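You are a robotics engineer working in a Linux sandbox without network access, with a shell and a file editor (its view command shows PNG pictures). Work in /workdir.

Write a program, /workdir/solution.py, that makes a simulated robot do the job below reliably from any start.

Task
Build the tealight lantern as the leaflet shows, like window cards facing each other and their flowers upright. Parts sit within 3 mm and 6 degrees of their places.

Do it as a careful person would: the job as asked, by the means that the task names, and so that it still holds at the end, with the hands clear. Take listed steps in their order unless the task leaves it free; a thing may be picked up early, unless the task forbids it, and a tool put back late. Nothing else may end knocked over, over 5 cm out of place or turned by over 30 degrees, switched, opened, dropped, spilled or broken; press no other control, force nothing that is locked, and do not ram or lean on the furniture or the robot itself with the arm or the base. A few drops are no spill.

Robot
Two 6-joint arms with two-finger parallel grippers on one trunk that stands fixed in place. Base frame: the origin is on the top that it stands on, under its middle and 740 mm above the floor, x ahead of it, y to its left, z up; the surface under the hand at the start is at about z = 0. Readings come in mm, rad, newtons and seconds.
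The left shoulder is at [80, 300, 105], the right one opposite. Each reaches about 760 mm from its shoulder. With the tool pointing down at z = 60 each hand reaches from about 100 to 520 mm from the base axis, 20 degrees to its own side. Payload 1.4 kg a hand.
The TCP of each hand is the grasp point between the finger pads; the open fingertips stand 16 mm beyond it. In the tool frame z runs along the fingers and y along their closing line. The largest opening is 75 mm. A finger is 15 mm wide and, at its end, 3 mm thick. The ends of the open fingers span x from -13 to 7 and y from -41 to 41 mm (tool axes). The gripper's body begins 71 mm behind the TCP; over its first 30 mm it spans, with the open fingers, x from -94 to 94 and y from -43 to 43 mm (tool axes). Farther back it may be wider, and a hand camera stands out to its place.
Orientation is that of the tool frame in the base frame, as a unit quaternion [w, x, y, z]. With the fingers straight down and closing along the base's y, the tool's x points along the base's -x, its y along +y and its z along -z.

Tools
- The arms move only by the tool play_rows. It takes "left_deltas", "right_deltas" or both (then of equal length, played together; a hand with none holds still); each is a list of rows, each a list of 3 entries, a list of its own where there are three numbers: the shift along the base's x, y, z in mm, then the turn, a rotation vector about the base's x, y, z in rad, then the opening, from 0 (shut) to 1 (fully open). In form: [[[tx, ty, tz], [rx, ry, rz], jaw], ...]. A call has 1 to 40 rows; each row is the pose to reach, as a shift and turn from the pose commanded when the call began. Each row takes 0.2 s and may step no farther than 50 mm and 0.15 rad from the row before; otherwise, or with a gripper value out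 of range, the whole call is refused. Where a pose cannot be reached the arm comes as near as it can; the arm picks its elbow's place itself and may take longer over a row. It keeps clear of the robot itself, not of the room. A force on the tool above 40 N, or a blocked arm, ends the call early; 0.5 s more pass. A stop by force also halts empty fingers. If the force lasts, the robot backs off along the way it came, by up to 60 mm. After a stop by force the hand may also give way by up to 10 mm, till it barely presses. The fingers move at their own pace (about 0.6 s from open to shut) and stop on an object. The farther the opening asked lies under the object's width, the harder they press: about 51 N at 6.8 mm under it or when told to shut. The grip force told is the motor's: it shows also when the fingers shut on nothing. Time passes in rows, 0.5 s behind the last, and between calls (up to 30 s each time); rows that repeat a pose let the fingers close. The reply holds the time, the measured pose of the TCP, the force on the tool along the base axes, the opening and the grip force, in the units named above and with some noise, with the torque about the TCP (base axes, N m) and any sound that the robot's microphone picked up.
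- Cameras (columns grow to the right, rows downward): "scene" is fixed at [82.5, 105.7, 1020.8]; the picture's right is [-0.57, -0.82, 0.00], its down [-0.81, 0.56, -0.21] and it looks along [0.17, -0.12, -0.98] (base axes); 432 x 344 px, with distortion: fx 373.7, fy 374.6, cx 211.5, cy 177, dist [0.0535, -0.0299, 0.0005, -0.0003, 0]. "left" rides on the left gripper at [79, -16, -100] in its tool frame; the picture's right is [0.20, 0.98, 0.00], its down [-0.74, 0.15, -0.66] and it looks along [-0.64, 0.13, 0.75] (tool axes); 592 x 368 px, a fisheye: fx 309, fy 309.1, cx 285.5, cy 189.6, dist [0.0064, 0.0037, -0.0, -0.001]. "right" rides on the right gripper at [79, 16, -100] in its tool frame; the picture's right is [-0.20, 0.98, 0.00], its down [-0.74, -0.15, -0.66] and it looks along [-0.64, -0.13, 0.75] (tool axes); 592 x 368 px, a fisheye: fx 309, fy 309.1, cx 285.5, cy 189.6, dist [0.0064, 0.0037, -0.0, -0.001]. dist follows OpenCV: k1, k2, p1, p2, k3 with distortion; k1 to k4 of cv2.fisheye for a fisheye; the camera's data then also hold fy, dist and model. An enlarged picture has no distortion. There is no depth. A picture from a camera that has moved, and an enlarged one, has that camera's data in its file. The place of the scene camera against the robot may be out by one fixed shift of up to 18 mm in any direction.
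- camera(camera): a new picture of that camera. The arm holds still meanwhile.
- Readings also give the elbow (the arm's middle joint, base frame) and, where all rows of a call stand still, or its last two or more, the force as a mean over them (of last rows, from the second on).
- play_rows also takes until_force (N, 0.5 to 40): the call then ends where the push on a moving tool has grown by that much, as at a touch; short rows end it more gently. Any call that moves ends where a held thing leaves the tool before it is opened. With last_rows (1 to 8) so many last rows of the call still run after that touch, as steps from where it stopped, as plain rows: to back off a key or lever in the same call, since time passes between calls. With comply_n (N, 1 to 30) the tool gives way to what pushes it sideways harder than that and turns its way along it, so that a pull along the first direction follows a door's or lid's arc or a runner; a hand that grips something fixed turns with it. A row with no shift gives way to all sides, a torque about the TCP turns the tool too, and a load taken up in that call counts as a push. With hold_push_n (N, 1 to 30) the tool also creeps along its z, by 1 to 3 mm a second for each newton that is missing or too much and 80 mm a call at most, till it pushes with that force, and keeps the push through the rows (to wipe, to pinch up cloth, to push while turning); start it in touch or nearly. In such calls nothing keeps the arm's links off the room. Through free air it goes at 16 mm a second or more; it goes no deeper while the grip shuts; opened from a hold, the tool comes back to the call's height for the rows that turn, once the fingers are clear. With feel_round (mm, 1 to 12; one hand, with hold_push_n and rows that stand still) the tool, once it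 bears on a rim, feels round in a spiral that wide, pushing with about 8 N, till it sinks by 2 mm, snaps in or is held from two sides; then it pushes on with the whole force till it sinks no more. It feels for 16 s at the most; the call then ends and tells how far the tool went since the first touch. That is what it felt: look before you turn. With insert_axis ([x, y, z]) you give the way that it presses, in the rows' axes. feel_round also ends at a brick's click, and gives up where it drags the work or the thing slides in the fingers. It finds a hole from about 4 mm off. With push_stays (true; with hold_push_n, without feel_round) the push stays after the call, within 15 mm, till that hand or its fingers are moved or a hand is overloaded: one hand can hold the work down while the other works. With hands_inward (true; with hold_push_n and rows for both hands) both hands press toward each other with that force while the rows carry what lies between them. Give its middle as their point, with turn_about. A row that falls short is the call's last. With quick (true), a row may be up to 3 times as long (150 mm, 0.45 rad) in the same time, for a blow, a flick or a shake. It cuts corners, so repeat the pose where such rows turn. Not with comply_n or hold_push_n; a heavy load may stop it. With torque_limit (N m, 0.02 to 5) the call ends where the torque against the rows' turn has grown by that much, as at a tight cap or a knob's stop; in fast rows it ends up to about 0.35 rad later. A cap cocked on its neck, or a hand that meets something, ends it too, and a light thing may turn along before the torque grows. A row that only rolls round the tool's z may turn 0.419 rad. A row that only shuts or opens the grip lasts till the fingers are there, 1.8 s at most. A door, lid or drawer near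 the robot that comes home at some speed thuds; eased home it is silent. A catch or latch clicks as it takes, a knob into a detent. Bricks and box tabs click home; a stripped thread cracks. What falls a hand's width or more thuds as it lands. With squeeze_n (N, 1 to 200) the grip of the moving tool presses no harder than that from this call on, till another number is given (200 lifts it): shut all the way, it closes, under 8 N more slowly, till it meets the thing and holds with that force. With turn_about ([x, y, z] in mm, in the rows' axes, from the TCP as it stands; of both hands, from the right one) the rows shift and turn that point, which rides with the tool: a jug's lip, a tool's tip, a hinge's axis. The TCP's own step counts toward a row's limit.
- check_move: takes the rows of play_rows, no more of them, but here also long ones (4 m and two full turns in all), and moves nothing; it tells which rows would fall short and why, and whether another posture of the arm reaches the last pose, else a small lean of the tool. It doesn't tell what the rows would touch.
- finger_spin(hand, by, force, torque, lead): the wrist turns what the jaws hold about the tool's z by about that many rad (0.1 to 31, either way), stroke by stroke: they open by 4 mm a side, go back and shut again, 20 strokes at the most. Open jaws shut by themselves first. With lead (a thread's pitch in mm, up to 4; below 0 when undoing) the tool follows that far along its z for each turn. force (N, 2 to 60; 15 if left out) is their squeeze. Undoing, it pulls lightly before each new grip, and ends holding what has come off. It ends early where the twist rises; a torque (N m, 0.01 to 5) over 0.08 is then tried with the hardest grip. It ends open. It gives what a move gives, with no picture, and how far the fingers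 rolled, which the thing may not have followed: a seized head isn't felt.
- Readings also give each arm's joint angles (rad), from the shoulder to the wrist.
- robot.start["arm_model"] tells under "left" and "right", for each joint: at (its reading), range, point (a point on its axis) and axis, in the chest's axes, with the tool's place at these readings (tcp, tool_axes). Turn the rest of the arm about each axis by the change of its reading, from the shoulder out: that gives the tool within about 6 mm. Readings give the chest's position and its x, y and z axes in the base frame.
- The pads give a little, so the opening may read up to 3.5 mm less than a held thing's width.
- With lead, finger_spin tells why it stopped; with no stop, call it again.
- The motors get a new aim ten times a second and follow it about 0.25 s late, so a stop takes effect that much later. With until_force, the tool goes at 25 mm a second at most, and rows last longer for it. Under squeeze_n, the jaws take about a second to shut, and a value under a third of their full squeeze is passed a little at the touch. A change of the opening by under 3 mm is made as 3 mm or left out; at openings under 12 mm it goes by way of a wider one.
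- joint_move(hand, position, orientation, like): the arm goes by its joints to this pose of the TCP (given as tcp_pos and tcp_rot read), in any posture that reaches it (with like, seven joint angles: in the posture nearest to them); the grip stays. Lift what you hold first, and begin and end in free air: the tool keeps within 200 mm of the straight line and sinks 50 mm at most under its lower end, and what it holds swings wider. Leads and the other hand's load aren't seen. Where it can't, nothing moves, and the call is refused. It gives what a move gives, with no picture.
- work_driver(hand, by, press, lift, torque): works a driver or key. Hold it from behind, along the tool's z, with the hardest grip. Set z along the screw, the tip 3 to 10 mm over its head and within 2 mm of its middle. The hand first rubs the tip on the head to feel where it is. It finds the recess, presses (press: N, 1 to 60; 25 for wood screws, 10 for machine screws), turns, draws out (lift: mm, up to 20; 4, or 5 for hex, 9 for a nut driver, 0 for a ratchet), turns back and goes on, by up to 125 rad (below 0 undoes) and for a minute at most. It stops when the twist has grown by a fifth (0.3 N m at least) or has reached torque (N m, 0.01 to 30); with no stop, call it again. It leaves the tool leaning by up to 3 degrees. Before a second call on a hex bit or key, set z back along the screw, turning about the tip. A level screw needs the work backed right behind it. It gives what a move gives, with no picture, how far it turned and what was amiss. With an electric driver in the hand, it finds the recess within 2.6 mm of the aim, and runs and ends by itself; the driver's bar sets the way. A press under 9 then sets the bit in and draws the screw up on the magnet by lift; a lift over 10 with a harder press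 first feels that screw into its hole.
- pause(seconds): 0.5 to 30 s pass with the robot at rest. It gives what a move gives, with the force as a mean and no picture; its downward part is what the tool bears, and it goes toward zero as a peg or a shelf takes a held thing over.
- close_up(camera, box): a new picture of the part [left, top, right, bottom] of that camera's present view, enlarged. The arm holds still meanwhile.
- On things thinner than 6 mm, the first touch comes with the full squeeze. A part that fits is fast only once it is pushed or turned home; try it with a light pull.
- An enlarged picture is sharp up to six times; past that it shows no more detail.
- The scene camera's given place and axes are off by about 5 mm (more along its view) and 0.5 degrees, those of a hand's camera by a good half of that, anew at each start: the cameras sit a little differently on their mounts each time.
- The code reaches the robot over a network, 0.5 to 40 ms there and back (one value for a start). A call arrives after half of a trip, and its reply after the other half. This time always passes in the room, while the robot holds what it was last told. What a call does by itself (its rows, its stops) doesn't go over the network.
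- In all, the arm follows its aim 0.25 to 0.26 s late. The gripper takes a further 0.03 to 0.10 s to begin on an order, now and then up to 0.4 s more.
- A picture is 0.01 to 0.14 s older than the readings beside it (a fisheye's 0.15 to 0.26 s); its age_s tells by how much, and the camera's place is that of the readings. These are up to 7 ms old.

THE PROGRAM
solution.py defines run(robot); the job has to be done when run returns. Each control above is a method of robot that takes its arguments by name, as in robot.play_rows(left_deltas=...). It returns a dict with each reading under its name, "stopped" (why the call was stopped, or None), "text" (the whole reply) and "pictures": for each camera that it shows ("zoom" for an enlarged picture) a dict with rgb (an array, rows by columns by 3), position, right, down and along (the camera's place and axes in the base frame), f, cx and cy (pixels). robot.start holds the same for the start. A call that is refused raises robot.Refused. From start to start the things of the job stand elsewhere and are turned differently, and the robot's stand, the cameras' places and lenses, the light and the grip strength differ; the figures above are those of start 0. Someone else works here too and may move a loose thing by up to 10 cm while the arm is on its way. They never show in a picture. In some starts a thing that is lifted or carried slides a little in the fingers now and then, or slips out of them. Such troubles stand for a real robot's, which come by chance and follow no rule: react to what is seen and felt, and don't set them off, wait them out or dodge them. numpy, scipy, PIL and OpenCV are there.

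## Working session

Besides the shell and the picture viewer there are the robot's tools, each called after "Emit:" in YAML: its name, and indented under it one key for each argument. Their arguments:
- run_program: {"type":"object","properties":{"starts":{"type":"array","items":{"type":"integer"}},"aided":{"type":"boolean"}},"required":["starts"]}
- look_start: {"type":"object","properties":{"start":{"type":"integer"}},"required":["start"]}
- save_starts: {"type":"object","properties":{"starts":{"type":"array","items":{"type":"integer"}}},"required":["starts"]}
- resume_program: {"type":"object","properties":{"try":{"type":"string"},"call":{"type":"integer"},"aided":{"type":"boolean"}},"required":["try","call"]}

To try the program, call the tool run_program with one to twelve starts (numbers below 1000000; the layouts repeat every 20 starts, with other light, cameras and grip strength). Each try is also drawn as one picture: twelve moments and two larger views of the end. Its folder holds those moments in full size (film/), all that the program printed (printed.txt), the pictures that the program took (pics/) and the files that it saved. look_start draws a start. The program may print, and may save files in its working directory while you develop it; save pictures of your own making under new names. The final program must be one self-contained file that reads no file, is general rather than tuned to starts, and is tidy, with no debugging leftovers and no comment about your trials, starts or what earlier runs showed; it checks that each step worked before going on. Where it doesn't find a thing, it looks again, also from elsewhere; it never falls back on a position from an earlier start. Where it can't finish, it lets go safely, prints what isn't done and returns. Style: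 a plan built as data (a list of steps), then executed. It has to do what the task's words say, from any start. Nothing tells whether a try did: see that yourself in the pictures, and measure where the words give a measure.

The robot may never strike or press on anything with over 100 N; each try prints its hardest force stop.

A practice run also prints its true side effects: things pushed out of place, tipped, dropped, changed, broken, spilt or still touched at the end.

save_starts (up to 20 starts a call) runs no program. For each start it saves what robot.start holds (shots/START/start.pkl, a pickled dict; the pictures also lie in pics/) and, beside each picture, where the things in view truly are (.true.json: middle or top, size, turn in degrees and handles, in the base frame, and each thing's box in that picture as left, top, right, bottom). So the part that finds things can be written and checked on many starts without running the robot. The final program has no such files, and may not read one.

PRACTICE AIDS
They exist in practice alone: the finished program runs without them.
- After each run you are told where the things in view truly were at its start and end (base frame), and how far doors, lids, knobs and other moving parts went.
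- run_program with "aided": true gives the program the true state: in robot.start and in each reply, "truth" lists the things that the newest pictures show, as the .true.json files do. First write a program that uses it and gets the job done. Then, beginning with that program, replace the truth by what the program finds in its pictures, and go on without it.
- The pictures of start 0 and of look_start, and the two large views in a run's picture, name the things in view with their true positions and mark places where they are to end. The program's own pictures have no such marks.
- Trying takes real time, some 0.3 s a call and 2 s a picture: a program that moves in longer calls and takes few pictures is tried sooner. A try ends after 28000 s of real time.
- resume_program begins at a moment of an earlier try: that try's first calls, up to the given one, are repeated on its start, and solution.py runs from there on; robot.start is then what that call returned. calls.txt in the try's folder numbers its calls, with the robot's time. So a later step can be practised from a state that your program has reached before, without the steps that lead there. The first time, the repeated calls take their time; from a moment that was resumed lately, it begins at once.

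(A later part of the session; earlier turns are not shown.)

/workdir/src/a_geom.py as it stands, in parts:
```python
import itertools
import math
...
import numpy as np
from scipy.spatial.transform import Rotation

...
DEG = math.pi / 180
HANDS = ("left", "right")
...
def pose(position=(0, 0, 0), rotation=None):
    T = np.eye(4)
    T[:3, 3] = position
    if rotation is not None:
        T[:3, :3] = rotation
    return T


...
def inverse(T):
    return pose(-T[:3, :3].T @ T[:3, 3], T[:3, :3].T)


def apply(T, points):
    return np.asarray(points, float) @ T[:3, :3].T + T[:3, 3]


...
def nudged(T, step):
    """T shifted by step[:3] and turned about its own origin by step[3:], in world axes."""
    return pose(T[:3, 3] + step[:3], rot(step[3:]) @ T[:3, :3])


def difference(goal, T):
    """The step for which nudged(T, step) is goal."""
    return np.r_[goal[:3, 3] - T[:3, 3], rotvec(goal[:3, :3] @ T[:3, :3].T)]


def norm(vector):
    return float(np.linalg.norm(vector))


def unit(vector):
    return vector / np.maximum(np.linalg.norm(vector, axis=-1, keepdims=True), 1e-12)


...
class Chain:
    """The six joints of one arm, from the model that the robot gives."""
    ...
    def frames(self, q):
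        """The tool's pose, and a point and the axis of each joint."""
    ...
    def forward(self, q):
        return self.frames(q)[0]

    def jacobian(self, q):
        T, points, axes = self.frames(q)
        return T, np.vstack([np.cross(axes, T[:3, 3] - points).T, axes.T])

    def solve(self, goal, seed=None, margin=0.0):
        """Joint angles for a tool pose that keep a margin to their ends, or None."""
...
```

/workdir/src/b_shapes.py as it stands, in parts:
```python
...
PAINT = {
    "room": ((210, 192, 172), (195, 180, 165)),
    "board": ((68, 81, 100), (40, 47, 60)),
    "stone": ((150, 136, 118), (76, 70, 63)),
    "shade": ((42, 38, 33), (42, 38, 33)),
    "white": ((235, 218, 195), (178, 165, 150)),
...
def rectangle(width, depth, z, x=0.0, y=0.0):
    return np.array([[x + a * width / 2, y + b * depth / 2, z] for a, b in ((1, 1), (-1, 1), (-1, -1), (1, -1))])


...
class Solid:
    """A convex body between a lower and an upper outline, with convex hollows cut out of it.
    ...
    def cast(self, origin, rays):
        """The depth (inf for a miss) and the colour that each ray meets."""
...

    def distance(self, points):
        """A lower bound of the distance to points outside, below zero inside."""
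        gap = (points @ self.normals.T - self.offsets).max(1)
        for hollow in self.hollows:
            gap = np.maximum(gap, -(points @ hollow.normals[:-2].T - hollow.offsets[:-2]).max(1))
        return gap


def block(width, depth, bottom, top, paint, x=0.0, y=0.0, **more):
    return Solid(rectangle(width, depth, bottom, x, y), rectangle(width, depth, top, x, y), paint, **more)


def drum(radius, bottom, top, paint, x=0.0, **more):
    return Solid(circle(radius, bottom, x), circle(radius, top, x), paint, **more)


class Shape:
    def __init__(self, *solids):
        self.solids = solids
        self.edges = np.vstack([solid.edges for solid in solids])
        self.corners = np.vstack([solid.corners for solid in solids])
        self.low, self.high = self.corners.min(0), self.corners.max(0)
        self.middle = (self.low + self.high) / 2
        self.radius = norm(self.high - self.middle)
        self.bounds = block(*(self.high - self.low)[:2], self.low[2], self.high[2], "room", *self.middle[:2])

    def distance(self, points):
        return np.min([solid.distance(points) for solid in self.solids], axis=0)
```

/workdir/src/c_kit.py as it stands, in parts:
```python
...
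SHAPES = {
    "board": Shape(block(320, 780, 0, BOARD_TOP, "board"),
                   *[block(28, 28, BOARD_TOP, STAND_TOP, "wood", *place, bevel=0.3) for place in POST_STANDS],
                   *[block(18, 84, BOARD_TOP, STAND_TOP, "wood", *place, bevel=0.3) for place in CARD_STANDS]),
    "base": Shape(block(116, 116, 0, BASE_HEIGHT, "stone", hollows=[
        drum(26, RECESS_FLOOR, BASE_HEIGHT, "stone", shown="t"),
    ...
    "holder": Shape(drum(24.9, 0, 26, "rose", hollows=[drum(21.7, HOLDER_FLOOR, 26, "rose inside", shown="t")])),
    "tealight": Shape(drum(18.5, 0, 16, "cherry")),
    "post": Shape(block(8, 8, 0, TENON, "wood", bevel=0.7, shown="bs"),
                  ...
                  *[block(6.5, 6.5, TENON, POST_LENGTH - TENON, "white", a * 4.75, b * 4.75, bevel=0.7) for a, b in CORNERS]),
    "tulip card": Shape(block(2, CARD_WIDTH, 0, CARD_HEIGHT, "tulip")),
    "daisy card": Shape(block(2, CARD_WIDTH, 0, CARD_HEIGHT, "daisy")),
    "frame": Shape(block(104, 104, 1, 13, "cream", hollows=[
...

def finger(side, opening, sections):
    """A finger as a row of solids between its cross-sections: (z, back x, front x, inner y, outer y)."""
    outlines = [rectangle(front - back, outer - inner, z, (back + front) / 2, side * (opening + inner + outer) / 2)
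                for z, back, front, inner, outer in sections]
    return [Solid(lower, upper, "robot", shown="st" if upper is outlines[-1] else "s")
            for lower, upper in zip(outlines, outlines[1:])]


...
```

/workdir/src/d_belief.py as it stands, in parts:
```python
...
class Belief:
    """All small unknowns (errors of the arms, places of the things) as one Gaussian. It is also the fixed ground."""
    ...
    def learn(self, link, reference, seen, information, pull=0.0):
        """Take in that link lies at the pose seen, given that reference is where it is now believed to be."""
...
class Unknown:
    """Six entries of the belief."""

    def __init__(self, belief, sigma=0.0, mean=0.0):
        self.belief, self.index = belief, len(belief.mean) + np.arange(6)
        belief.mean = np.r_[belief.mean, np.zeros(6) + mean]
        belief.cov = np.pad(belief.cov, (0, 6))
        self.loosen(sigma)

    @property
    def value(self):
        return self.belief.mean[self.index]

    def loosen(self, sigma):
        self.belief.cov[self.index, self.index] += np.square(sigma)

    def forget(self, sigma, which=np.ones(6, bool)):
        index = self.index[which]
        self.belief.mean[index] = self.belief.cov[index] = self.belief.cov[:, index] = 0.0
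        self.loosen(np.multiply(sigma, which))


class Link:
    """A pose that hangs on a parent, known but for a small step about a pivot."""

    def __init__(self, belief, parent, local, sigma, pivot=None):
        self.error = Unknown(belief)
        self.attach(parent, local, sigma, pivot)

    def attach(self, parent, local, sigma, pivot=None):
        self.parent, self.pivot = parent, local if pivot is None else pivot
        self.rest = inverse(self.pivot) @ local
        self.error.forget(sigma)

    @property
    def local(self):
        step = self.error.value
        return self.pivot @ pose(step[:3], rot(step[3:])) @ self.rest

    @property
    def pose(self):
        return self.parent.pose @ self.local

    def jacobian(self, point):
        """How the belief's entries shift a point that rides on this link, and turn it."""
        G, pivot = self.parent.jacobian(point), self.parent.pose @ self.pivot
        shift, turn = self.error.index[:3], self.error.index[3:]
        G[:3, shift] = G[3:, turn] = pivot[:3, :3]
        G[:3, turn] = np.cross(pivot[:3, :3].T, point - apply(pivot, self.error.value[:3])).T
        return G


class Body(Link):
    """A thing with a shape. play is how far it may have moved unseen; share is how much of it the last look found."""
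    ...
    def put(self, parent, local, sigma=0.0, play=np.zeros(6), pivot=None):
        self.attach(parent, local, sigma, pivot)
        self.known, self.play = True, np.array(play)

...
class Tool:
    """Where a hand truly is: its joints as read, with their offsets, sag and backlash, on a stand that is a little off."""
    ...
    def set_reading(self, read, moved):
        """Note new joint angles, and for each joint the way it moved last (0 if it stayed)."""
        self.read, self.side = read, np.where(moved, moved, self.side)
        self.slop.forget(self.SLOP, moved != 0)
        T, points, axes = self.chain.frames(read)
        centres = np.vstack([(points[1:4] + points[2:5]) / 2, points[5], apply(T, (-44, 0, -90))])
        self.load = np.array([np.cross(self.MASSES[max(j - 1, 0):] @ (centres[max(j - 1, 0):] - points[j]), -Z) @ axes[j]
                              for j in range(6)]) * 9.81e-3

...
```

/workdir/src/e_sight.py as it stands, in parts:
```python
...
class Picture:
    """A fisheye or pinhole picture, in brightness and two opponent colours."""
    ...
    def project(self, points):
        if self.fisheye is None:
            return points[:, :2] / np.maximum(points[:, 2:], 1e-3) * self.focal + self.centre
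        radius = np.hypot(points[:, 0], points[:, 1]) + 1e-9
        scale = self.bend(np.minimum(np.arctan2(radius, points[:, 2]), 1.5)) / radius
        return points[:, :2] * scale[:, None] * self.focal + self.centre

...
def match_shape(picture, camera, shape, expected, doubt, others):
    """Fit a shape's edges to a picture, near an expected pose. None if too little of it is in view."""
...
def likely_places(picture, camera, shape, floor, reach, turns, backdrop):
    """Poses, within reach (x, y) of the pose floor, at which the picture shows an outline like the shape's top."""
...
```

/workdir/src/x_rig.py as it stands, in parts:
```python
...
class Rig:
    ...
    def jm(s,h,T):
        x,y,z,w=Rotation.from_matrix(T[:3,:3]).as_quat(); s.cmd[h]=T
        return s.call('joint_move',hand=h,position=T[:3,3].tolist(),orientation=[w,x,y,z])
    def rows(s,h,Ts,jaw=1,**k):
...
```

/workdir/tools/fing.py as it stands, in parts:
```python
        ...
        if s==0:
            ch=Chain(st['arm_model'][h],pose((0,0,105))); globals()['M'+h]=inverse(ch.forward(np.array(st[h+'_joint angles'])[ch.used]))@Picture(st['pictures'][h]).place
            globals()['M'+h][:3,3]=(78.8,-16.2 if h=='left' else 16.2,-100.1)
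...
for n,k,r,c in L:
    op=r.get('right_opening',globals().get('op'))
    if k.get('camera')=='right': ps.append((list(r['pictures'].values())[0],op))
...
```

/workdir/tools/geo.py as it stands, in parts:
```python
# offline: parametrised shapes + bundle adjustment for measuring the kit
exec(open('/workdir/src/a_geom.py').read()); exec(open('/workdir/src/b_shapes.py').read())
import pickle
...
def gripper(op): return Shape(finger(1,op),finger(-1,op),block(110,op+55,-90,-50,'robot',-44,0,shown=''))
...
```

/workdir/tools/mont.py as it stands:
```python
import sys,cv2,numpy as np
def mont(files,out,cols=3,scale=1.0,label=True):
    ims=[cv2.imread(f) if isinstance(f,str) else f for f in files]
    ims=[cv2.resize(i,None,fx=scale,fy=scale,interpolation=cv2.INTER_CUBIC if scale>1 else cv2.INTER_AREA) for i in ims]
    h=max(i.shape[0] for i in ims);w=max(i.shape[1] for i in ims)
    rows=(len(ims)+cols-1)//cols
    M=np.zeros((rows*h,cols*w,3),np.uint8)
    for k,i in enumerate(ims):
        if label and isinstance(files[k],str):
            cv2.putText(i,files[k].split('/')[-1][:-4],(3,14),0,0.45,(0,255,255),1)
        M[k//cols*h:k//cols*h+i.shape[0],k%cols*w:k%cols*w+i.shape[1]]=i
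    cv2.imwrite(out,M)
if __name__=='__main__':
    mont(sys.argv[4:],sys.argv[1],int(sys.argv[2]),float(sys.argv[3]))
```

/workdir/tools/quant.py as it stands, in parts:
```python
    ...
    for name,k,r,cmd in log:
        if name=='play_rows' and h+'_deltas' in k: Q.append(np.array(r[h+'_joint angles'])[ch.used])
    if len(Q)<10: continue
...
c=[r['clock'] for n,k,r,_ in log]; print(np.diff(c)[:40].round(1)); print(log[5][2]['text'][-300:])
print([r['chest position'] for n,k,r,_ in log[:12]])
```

```bash
cd /workdir && python - <<'E'
import json
for s in(8,12):
  for c in('scene','left','right'):
    for t in json.load(open(f'shots/{s}/pics/000_{c}.true.json'))['things']:
        if 'board' in t['name'] or 'box' in t['name']: print(s,c,t)
E
python tools/mont.py pics/m.png 5 0.8 $(for i in $(seq 0 19); do echo shots/$i/pics/000_scene.png; done)
```

```text
8 scene {'name': 'blue project board', 'centre': [299.0, 41.0, 11.0], 'size': [780.0, 320.0, 22.0], 'yaw': -92.0, 'tilt': 0, 'foot_top_z': [0.0, 22.0], 'box': [95, 179, 288, 272]}
8 scene {'name': 'black project board', 'centre': [479.0, 50.0, -216.0], 'size': [780.0, 320.0, 8.0], 'yaw': -90.0, 'tilt': 0, 'foot_top_z': [-220.0, -212.0], 'box': [134, 314, 142, 323]}
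8 left {'name': 'blue project board', 'centre': [299.0, 41.0, 11.0], 'size': [780.0, 320.0, 22.0], 'yaw': -92.0, 'tilt': 0, 'foot_top_z': [0.0, 22.0], 'box': [-69, -90, 637, 190]}
8 left {'name': 'black project board', 'centre': [479.0, 50.0, -216.0], 'size': [780.0, 320.0, 8.0], 'yaw': -90.0, 'tilt': 0, 'foot_top_z': [-220.0, -212.0]}
8 right {'name': 'blue project board', 'centre': [299.0, 41.0, 11.0], 'size': [780.0, 320.0, 22.0], 'yaw': -92.0, 'tilt': 0, 'foot_top_z': [0.0, 22.0], 'box': [74, -149, 639, 154]}
8 right {'name': 'black project board', 'centre': [479.0, 50.0, -216.0], 'size': [780.0, 320.0, 8.0], 'yaw': -90.0, 'tilt': 0, 'foot_top_z': [-220.0, -212.0]}
12 scene {'name': 'blue project board', 'centre': [303.0, 47.0, 11.0], 'size': [780.0, 320.0, 22.0], 'yaw': -90.0, 'tilt': 0, 'foot_top_z': [0.0, 22.0], 'box': [114, 192, 281, 232]}
12 scene {'name': 'giftbox left inner wall', 'centre': [134.0, 240.0, -146.0], 'handles': [[134.0, 256.0, -146.0]], 'moves': 'turns', 'axis': [1.0, 0.0, 0.0], 'pivot': [134.0, 218.0, -146.0], 'now': -0.0, 'shut_open': [90.0, 0.0], 'box': [196, 254, 212, 261]}
12 scene {'name': 'matchbox', 'centre': [119.0, 335.0, -139.0], 'size': [53.0, 36.0, 16.0], 'yaw': 0.0, 'tilt': 0, 'foot_top_z': [-147.0, -131.0], 'box': [183, 258, 195, 267]}
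12 left {'name': 'blue project board', 'centre': [303.0, 47.0, 11.0], 'size': [780.0, 320.0, 22.0], 'yaw': -90.0, 'tilt': 0, 'foot_top_z': [0.0, 22.0], 'box': [-69, -99, 626, 190]}
12 left {'name': 'giftbox left inner wall', 'centre': [134.0, 240.0, -146.0], 'handles': [[134.0, 256.0, -146.0]], 'moves': 'turns', 'axis': [1.0, 0.0, 0.0], 'pivot': [134.0, 218.0, -146.0], 'now': -0.0, 'shut_open': [90.0, 0.0]}
12 left {'name': 'matchbox', 'centre': [119.0, 335.0, -139.0], 'size': [53.0, 36.0, 16.0], 'yaw': 0.0, 'tilt': 0, 'foot_top_z': [-147.0, -131.0]}
12 right {'name': 'blue project board', 'centre': [303.0, 47.0, 11.0], 'size': [780.0, 320.0, 22.0], 'yaw': -90.0, 'tilt': 0, 'foot_top_z': [0.0, 22.0], 'box': [49, -144, 640, 174]}
12 right {'name': 'giftbox left inner wall', 'centre': [134.0, 240.0, -146.0], 'handles': [[134.0, 256.0, -146.0]], 'moves': 'turns', 'axis': [1.0, 0.0, 0.0], 'pivot': [134.0, 218.0, -146.0], 'now': -0.0, 'shut_open': [90.0, 0.0]}
12 right {'name': 'matchbox', 'centre': [119.0, 335.0, -139.0], 'size': [53.0, 36.0, 16.0], 'yaw': 0.0, 'tilt': 0, 'foot_top_z': [-147.0, -131.0]}
```

View /workdir/pics/m.png

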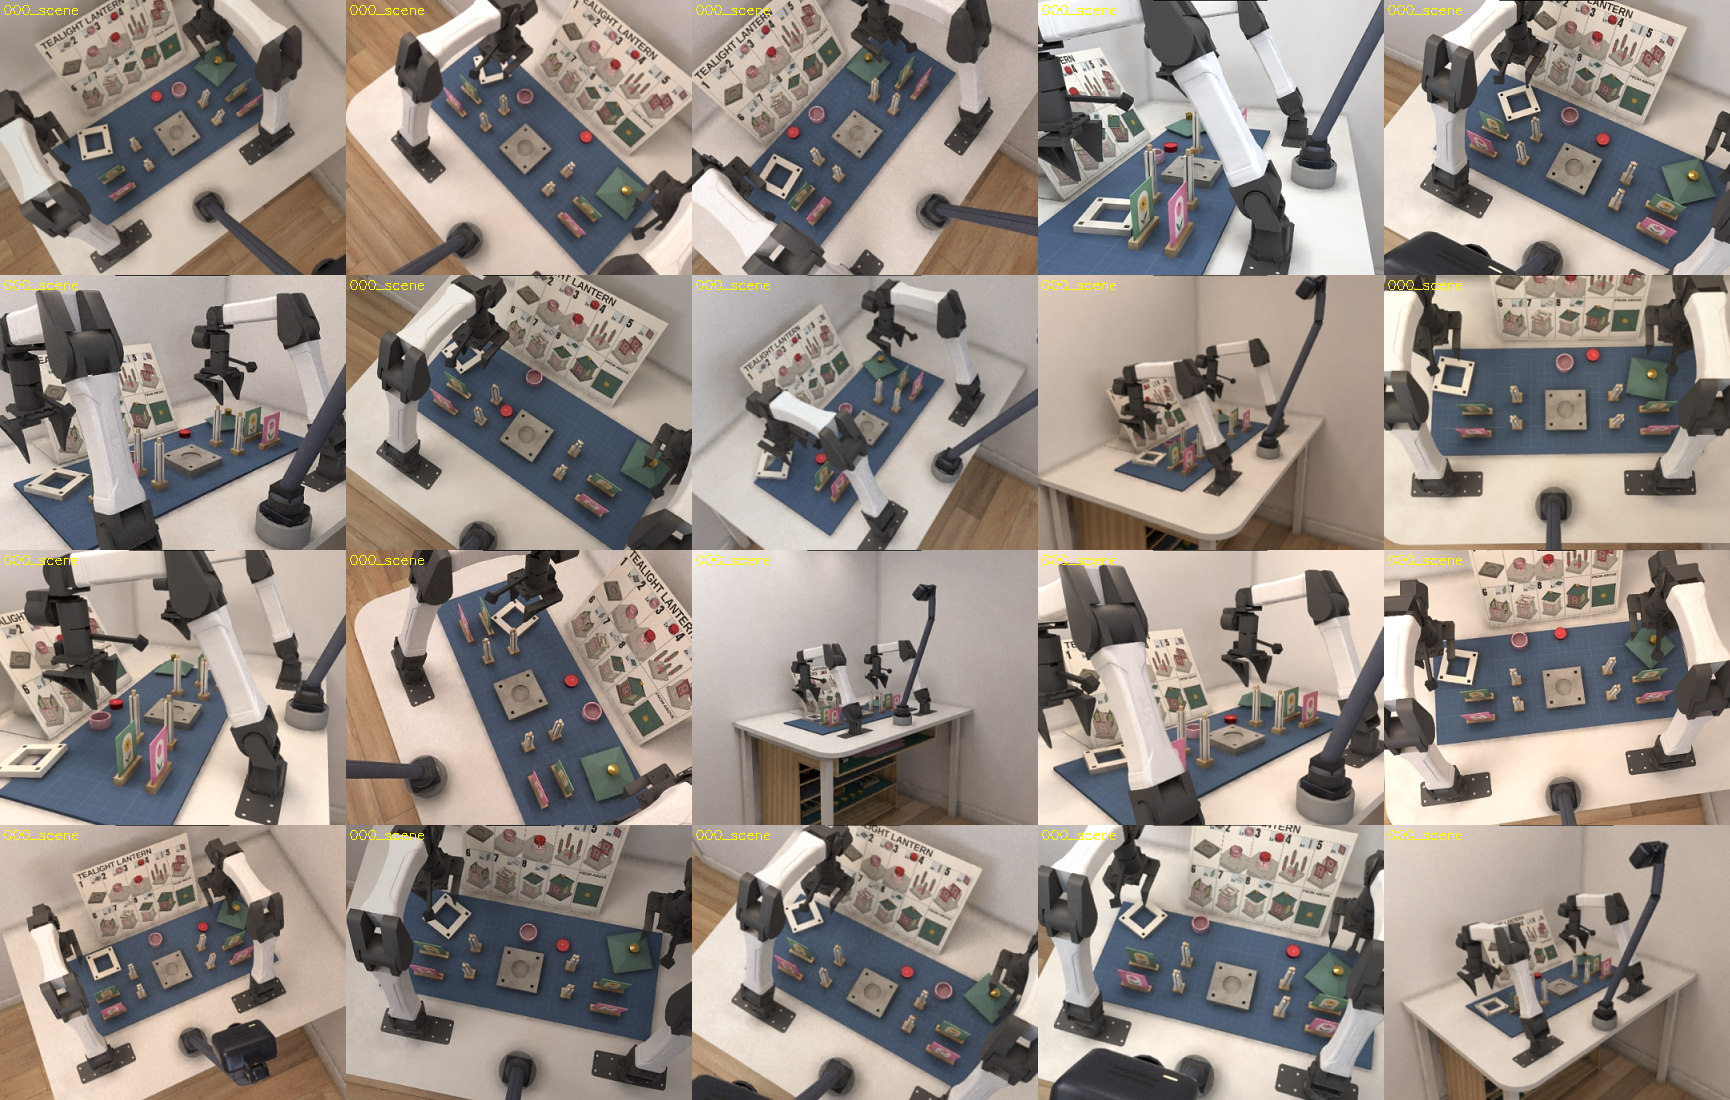

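```bash
cd /workdir && python - <<'E'
s=open('src/d_belief.py').read()
a=s.index('    def forget('); b=s.index('class Link:')
s=s[:a]+'''    def forget(self, sigma, keep=0.0):
        self.belief.mean[self.index] *= keep
        self.belief.cov[self.index] *= keep
        self.belief.cov[:, self.index] *= keep
        self.loosen(np.multiply(sigma, math.sqrt(1 - keep ** 2)))


'''+s[b:]
a=s.index('        self.read, self.side = read'); b=s.index('    @property\n    def joints')
s=s[:a]+'''        self.slop.forget(self.SLOP, math.exp(-np.abs(read - self.read).max() / 0.1))
        self.slop.loosen(0.7e-3 * (moved != 0) + 0.5 * np.abs(self.backlash.value) * (moved * self.side < 0))
        self.read, self.side, self.load = read, np.where(moved, moved, self.side), self.load_at(read)

    def load_at(self, joints):
        """The torque of the arm's weight on each joint, N m."""
        T, points, axes = self.chain.frames(joints)
        centres = np.vstack([(points[1:4] + points[2:5]) / 2, points[5], apply(T, (-44, 0, -90))])
        moments = [self.MASSES[max(j - 1, 0):] @ (centres[max(j - 1, 0):] - points[j]) for j in range(6)]
        return (np.cross(moments, -Z) * axes).sum(1) * 9.81e-3

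    def reading_for(self, joints, side):
        return joints - self.offset.value - self.sag.value * self.load_at(joints) + self.backlash.value * side - self.slop.value

'''+s[b:]
open('src/d_belief.py','w').write(s)

s=open('src/b_shapes.py').read()
s=s.replace('''*self.middle[:2])
''','''*self.middle[:2])

    @functools.cached_property
    def beads(self):
        """Small spheres (x, y, z, radius) along the edges."""
        points = np.vstack([np.linspace(edge[:3], edge[3:6], int(norm(edge[3:6] - edge[:3]) / 6) + 2) for edge in self.edges])
        points = np.vstack([self.corners, points])
        _, first = np.unique(np.floor(points / 9), axis=0, return_index=True)
        return np.c_[points[first], np.full(len(first), 2.0)]
''')
s=s.replace('''    def distance(self, points):
        return np.min([solid.distance(points) for solid in self.solids], axis=0)
''','''    def distance(self, points):
        gap = self.bounds.distance(points)
        near = gap < 70
        if near.any():
            gap[near] = np.min([solid.distance(points[near]) for solid in self.solids], axis=0)
        return gap
''')
open('src/b_shapes.py','w').write(s)
s=open('src/a_geom.py').read().replace('import itertools','import functools\nimport itertools').replace('from scipy.spatial.transform','from scipy.sparse.csgraph import dijkstra\nfrom scipy.spatial.distance import cdist\nfrom scipy.spatial.transform')
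open('src/a_geom.py','w').write(s)

s=open('src/c_kit.py').read()
a=s.index('def finger(')
s=s[:a].rstrip()+'''
LEAFLET = Shape(Solid(rectangle(220, 640, 0, 285), rectangle(82, 640, 270, 354), "room", shown=""))
ROOM = Shape(block(3000, 3000, -40, 0, "room", shown=""), drum(48, 0, 130, "robot", 5, shown=""),
             drum(30, 0, 900, "robot", -5, shown=""))

# Cross-sections of a finger in the tool's frame: z, back x, front x, inner y, outer y.
FINGER = np.array([(-55, -66, 7.3, 3, 23), (-34, -47, 7.3, 1.3, 15.2), (-6, -23, 6.6, -0.2, 5.4),
                   (8, -10.2, 7, -0.6, 3.3), (16, -4, 6, -0.3, 2.2)])
FULL_OPENING = 75.0


@functools.cache
def gripper_shape(opening):
    solids = [block(104, max(90, opening + 50), -100, -55, "robot", -44, shown=""),
              block(60, 60, -200, -100, "robot", -44, shown=""), block(100, 50, -140, -112, "robot", 40, shown="")]
    for side in (1, -1):
        cuts = [rectangle(front - back, outer - inner, z, (back + front) / 2, side * (opening + inner + outer) / 2)
                for z, back, front, inner, outer in FINGER]
        solids += [Solid(lower, upper, "robot", shown) for lower, upper, shown in zip(cuts, cuts[1:], ("", "s", "s", "st"))]
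    return Shape(*solids)


@functools.cache
def gripper_spheres(opening):
    """Spheres (x, y, z, radius) that fill the gripper, in the tool's frame."""
    spheres = [(x, y, -78, 25) for x in (-74, -44, -14) for y in (-24, 0, 24)] + [(-44, 0, z, 36) for z in (-120, -155, -190)]
    for z in (14.5, 11, 7, 2, -4, -11, -20, -31, -44, -58):
        back, front, inner, outer = (np.interp(z, FINGER[:, 0], column) for column in FINGER.T[1:])
        radius = (outer - inner) / 2 + 0.5
        spheres += [(x, side * (opening + inner + outer) / 2, z, radius) for side in (1, -1)
                    for x in np.linspace(back + radius, front - radius, 3 if z > 5 else 5)]
    return np.array(spheres)

'''
open('src/c_kit.py','w').write(s)
E
cat > src/f_arm.py <<'E'

# ---------------------------------------------------------------- an arm

class Trouble(Exception):
    """A step did not work."""


def between(start, end, count):
    return [start + (end - start) * (i + 1) / count for i in range(count)]


class Arm:
    """One arm with its gripper and camera. Its joints stick, so their aims lead them by a lag that is learnt on the way."""

    JITTER = (0.05, 0.05, 0.05, 7e-4, 7e-4, 3e-4)

    def __init__(self, world, side):
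        start, belief = world.robot.start, world.belief
        self.world, self.side = world, side
        self.chain = Chain(start["arm_model"][side], pose(start["chest position"], np.transpose(start["chest axes"])))
        self.aim = np.array(start[side + "_joint angles"])[self.chain.used]
        self.commanded = self.chain.forward(self.aim)
        self.tool = Tool(belief, self.chain)
        self.lens = Picture(start["pictures"][side])
        self.mount = Link(belief, self.tool, inverse(self.commanded) @ self.lens.place, [2.2] * 3 + [0.005] * 3)
        self.camera = Link(belief, self.mount, np.eye(4), self.JITTER)
        self.gripper = Body(belief, side + " gripper", None)
        self.gripper.put(self.tool, np.eye(4), (0.5, 0.3, 0.5, 0.006, 0.01, 0.006))
        self.lag = {1: np.array([6, 18.5, 11, 14, 12.5, 12]) * 1e-3, -1: np.array([6, 22.5, 19, 14.5, 13, 13]) * 1e-3}
        self.opening = self.jaw = FULL_OPENING
        self.driven, self.in_step, self.held = np.zeros(6), False, None
        self.note(start)

    def note(self, reply):
        read = np.array(reply[self.side + "_joint angles"])[self.chain.used]
        change = read - self.tool.read
        moved = np.where(self.driven, self.driven, np.sign(change) * (np.abs(change) > 1.5e-3))
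        if moved.any():
            self.tool.set_reading(np.where(moved, read, self.tool.read), moved)
        self.driven = np.zeros(6)
        self.opening = reply[self.side + "_opening"]
        self.gripper.shape = gripper_shape(round(self.opening * 2) / 2)

    def spheres(self, joints, opening, load=None):
        """Spheres (x, y, z, radius) that fill the arm at these joint angles, with those of a load in the tool's frame."""
        T, points, _ = self.chain.frames(joints)
        eye = self.mount.pivot[:3, 3]
        stalk = [(*eye + (4, 0, -6), 23)] + [(*point, 14) for point in np.linspace((0, 0, -128), eye + (-20, 0, -20), 4)]
        riding = np.vstack([gripper_spheres(round(opening)), stalk] + ([] if load is None else [load]))
        links = np.vstack([np.linspace(a, b, n, endpoint=False) for a, b, n in zip(points, points[1:], (1, 7, 7, 2, 2))])
        centres = apply(self.tool.stand.pose, np.vstack([apply(T, riding[:, :3]), links[2:]]))
        return np.c_[centres, np.r_[riding[:, 3], np.full(len(links) - 2, 44)]]

    @property
    def load(self):
        return None if self.held is None else np.c_[apply(self.held.local, self.held.shape.beads[:, :3]), self.held.shape.beads[:, 3]]

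    def lead(self, way):
        return np.where(way > 0, self.lag[1], -self.lag[-1])

    def jump(self, T):
        """Go by the joints to a pose as the robot reads it; afterwards the commanded pose is known exactly."""
        x, y, z, w = Rotation.from_matrix(T[:3, :3]).as_quat()
        self.world.call("joint_move", hand=self.side, position=T[:3, 3].tolist(), orientation=[w, x, y, z])
        self.commanded, self.aim, self.in_step = T, self.chain.solve(T, self.tool.read, -1.0), True

    def play(self, aims, way=np.zeros(6), **options):
        """Send one row for each of the joints' aims, more where a row would be too long. Tells whether all were played."""
        poses, last = [self.commanded], self.aim
        for aim in aims:
            step = difference(self.chain.forward(aim), poses[-1])
            poses += [self.chain.forward(q) for q in between(last, aim, int(max(norm(step[:3]) / 46, norm(step[3:]) / 0.14)) + 1)]
            last = aim
        for first in range(1, len(poses), 40):
            steps = [difference(T, self.commanded) for T in poses[first:first + 40]]
            rows = [[step[:3].tolist(), step[3:].tolist(), self.jaw / FULL_OPENING] for step in steps]
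            self.driven = way
            if self.world.call("play_rows", **{self.side + "_deltas": rows}, **options)["stopped"]:
                self.aim, self.commanded, self.in_step = self.tool.read, self.chain.forward(self.tool.read), False
                return False
            self.commanded = poses[first + len(steps) - 1]
        self.aim = last
        return True

    def follow(self, path, free=True, **options):
        """Take the joints through true angles, one row each. In free air, learn from where they come to rest."""
        aims, way, start = [self.aim], np.zeros(6), self.tool.joints
        reached, turned = start, start
        for joints in path:
            go = np.sign(joints - reached) * (np.abs(joints - reached) > 1e-3)
            turned = np.where(go * way < 0, reached, turned)
            way, reached = np.where(go, go, way), np.where(go, joints, reached)
            aims.append(np.where(go, self.tool.reading_for(joints, way) + self.lead(way), aims[-1]))
        done = self.play(aims[1:] + aims[-1:] * 2, way, **options)
        for sign in self.lag if done and free else ():
            trail = (self.aim - self.tool.read) * sign
            self.lag[sign] += 0.4 * np.clip(trail - self.lag[sign], -0.008, 0.008) * ((reached - turned) * sign > 0.012)
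        return done

    def line(self, goal):
        """Joint angles along the straight way of the tool to a true pose, about 2 mm apart."""
        start, path = self.tool.pose, [self.tool.joints]
        step = difference(goal, start)
        for part in between(0 * step, step, int(max(norm(step[:3]) / 2, norm(step[3:]) / 0.01)) + 1):
            path.append(self.tool.solve(nudged(start, part), path[-1], -0.02))
            if path[-1] is None:
                raise Trouble(f"the {self.side} arm cannot reach that far")
        return path[1:]

    def slide(self, goal, pace=3, **options):
        """Move the tool straight to a true pose; a pace of 1 is 10 mm a second."""
        return self.follow(self.line(goal)[::-pace][::-1], **options)

    def relax(self):
        """Put the aims where the joints are, so that nothing stays strained."""
        self.play([self.tool.read + (self.lag[1] - self.lag[-1]) / 2])

    def set_jaw(self, opening, rows=1, **options):
        self.jaw = float(np.clip(opening, 0, FULL_OPENING))
        self.play([self.aim] * rows, **options)

E
cat > src/g_world.py <<'E'

# ---------------------------------------------------------------- the things on the table, and looking at them

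LYING = np.array([1, 1, 0.03, 4e-4, 4e-4, 0.015])
TURNS = {"holder": 0, "tealight": 0, "base": 4, "post": 4, "frame": 4, "roof": 4, "tulip card": 2, "daisy card": 2}


class World:
    def __init__(self, robot):
        self.robot, self.belief = robot, Belief()
        self.arms = [Arm(self, side) for side in HANDS]
        self.bodies = []
        self.base, self.board = self.add("base"), self.add("board")
        self.loose = [self.add(name) for name in ("holder", "tealight", "frame", "roof")]
        self.room, self.leaflet = self.add("room", ROOM), self.add("leaflet", LEAFLET)
        self.room.put(self.belief, np.eye(4))

    def add(self, name, shape=None):
        self.bodies.append(Body(self.belief, name, shape or SHAPES[name]))
        return self.bodies[-1]

    def named(self, name):
        return [body for body in self.bodies if body.name == name]

    def other(self, arm):
        return self.arms[arm is self.arms[0]]

    def call(self, control, **arguments):
        reply = getattr(self.robot, control)(**arguments)
        for arm in self.arms:
            arm.note(reply)
        return reply

    def scene(self, *without):
        return [(body.shape, body.pose) for body in [arm.gripper for arm in self.arms] + self.bodies
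                if body.known and body not in without]

    def snap(self, arm, points=None):
        """A picture by the hand's camera: all it sees, or an enlargement round some points."""
        if points is None:
            return Picture(self.robot.camera(camera=arm.side)["pictures"][arm.side])
        size = arm.lens.size
        pixels = np.clip(arm.lens.project(apply(inverse(arm.camera.pose), points)), 0, size)
        width = int(np.clip(np.ptp(pixels, axis=0).max() + 24, 100, size.min()))
        left, top = (int(v) for v in np.clip((pixels.min(0) + pixels.max(0) - width) / 2, 0, size - width))
        return Picture(self.robot.close_up(camera=arm.side, box=[left, top, left + width, top + width])["pictures"]["zoom"])

    def match(self, arm, picture, body, play=0.0):
        T = body.pose
        slack = body.jacobian(T[:3, 3])[:, body.error.index] * play
        doubt = self.belief.doubt(body, arm.camera, T[:3, 3]) + slack @ slack.T
        return match_shape(picture, arm.camera.pose, body.shape, T, doubt, self.scene(body))

    def fit(self, arm, picture, body, thorough=False):
        """Find a body in a picture near where it is expected; thorough also tries farther off, in case it has moved."""
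        best, slack = self.match(arm, picture, body), 0.0
        for play in (body.play, 3 * body.play) if thorough and best and body.play.any() else ():
            wider = self.match(arm, picture, body, play)
            if wider and wider.share > max(best.share + 0.04, 0.55) and wider.score > best.score + 4:
                best, slack = wider, play
            if best.share > 0.7:
                break
        body.share = best.share if best else None
        if best and best.share > 0.45:
            body.error.loosen(slack)
            self.belief.learn(body, arm.camera, best.pose, best.information, best.pull)

    def observe(self, arm, picture, focus=()):
        arm.camera.error.forget(arm.JITTER)
        anchors = [self.base, self.board]
        for body in [arm.gripper] * (arm.held is None and picture.fisheye is not None) + anchors + [
                body for body in self.bodies if body not in anchors and len(body.shape.edges)]:
            if body.known:
                self.fit(arm, picture, body, body in focus)

    def look(self, arm, focus=(), points=None):
        picture = self.snap(arm, points)
        self.observe(arm, picture, focus)
        return picture

    def spot(self, arm, picture, body, floor, reach):
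        """The pose at which a picture shows a body lying within reach of the pose floor, or None."""
        camera, others = arm.camera.pose, self.scene(body)
        turns = np.arange(-45, 45, 6) * DEG if TURNS[body.name] else [0.0]

        def backdrop(origin, rays):
            if self.board.known:
                return cast([(Shape(self.board.shape.solids[0]), self.board.pose)], origin, rays)[1]
            return np.tile(PAINT["board"][0], (len(rays), 1))

        matches = []
        for T in likely_places(picture, camera, body.shape, floor, reach, turns, backdrop):
            middle = apply(T, body.shape.middle)
            if any(shape.bounds.distance(apply(inverse(place), [middle]))[0] < 5 for shape, place in others
                   if shape in SHAPES.values() and shape is not self.board.shape):
                continue
            sigma = np.array([4, 4, 3, 0.05, 0.05, 0.06 * bool(TURNS[body.name])])
            ray = np.r_[unit(middle - camera[:3, 3]), 0, 0, 0]
            depth = ray @ self.belief.doubt(arm.camera, self.board if self.board.known else self.belief, middle) @ ray
            matches.append(match_shape(picture, camera, body.shape, T, np.diag(sigma ** 2) + 4 * depth * np.outer(ray, ray), others))
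        return max((m for m in matches if m and m.share > 0.6 and m.score > 20), key=lambda m: m.share * m.score, default=None)

E
```

```text
(no output)
```

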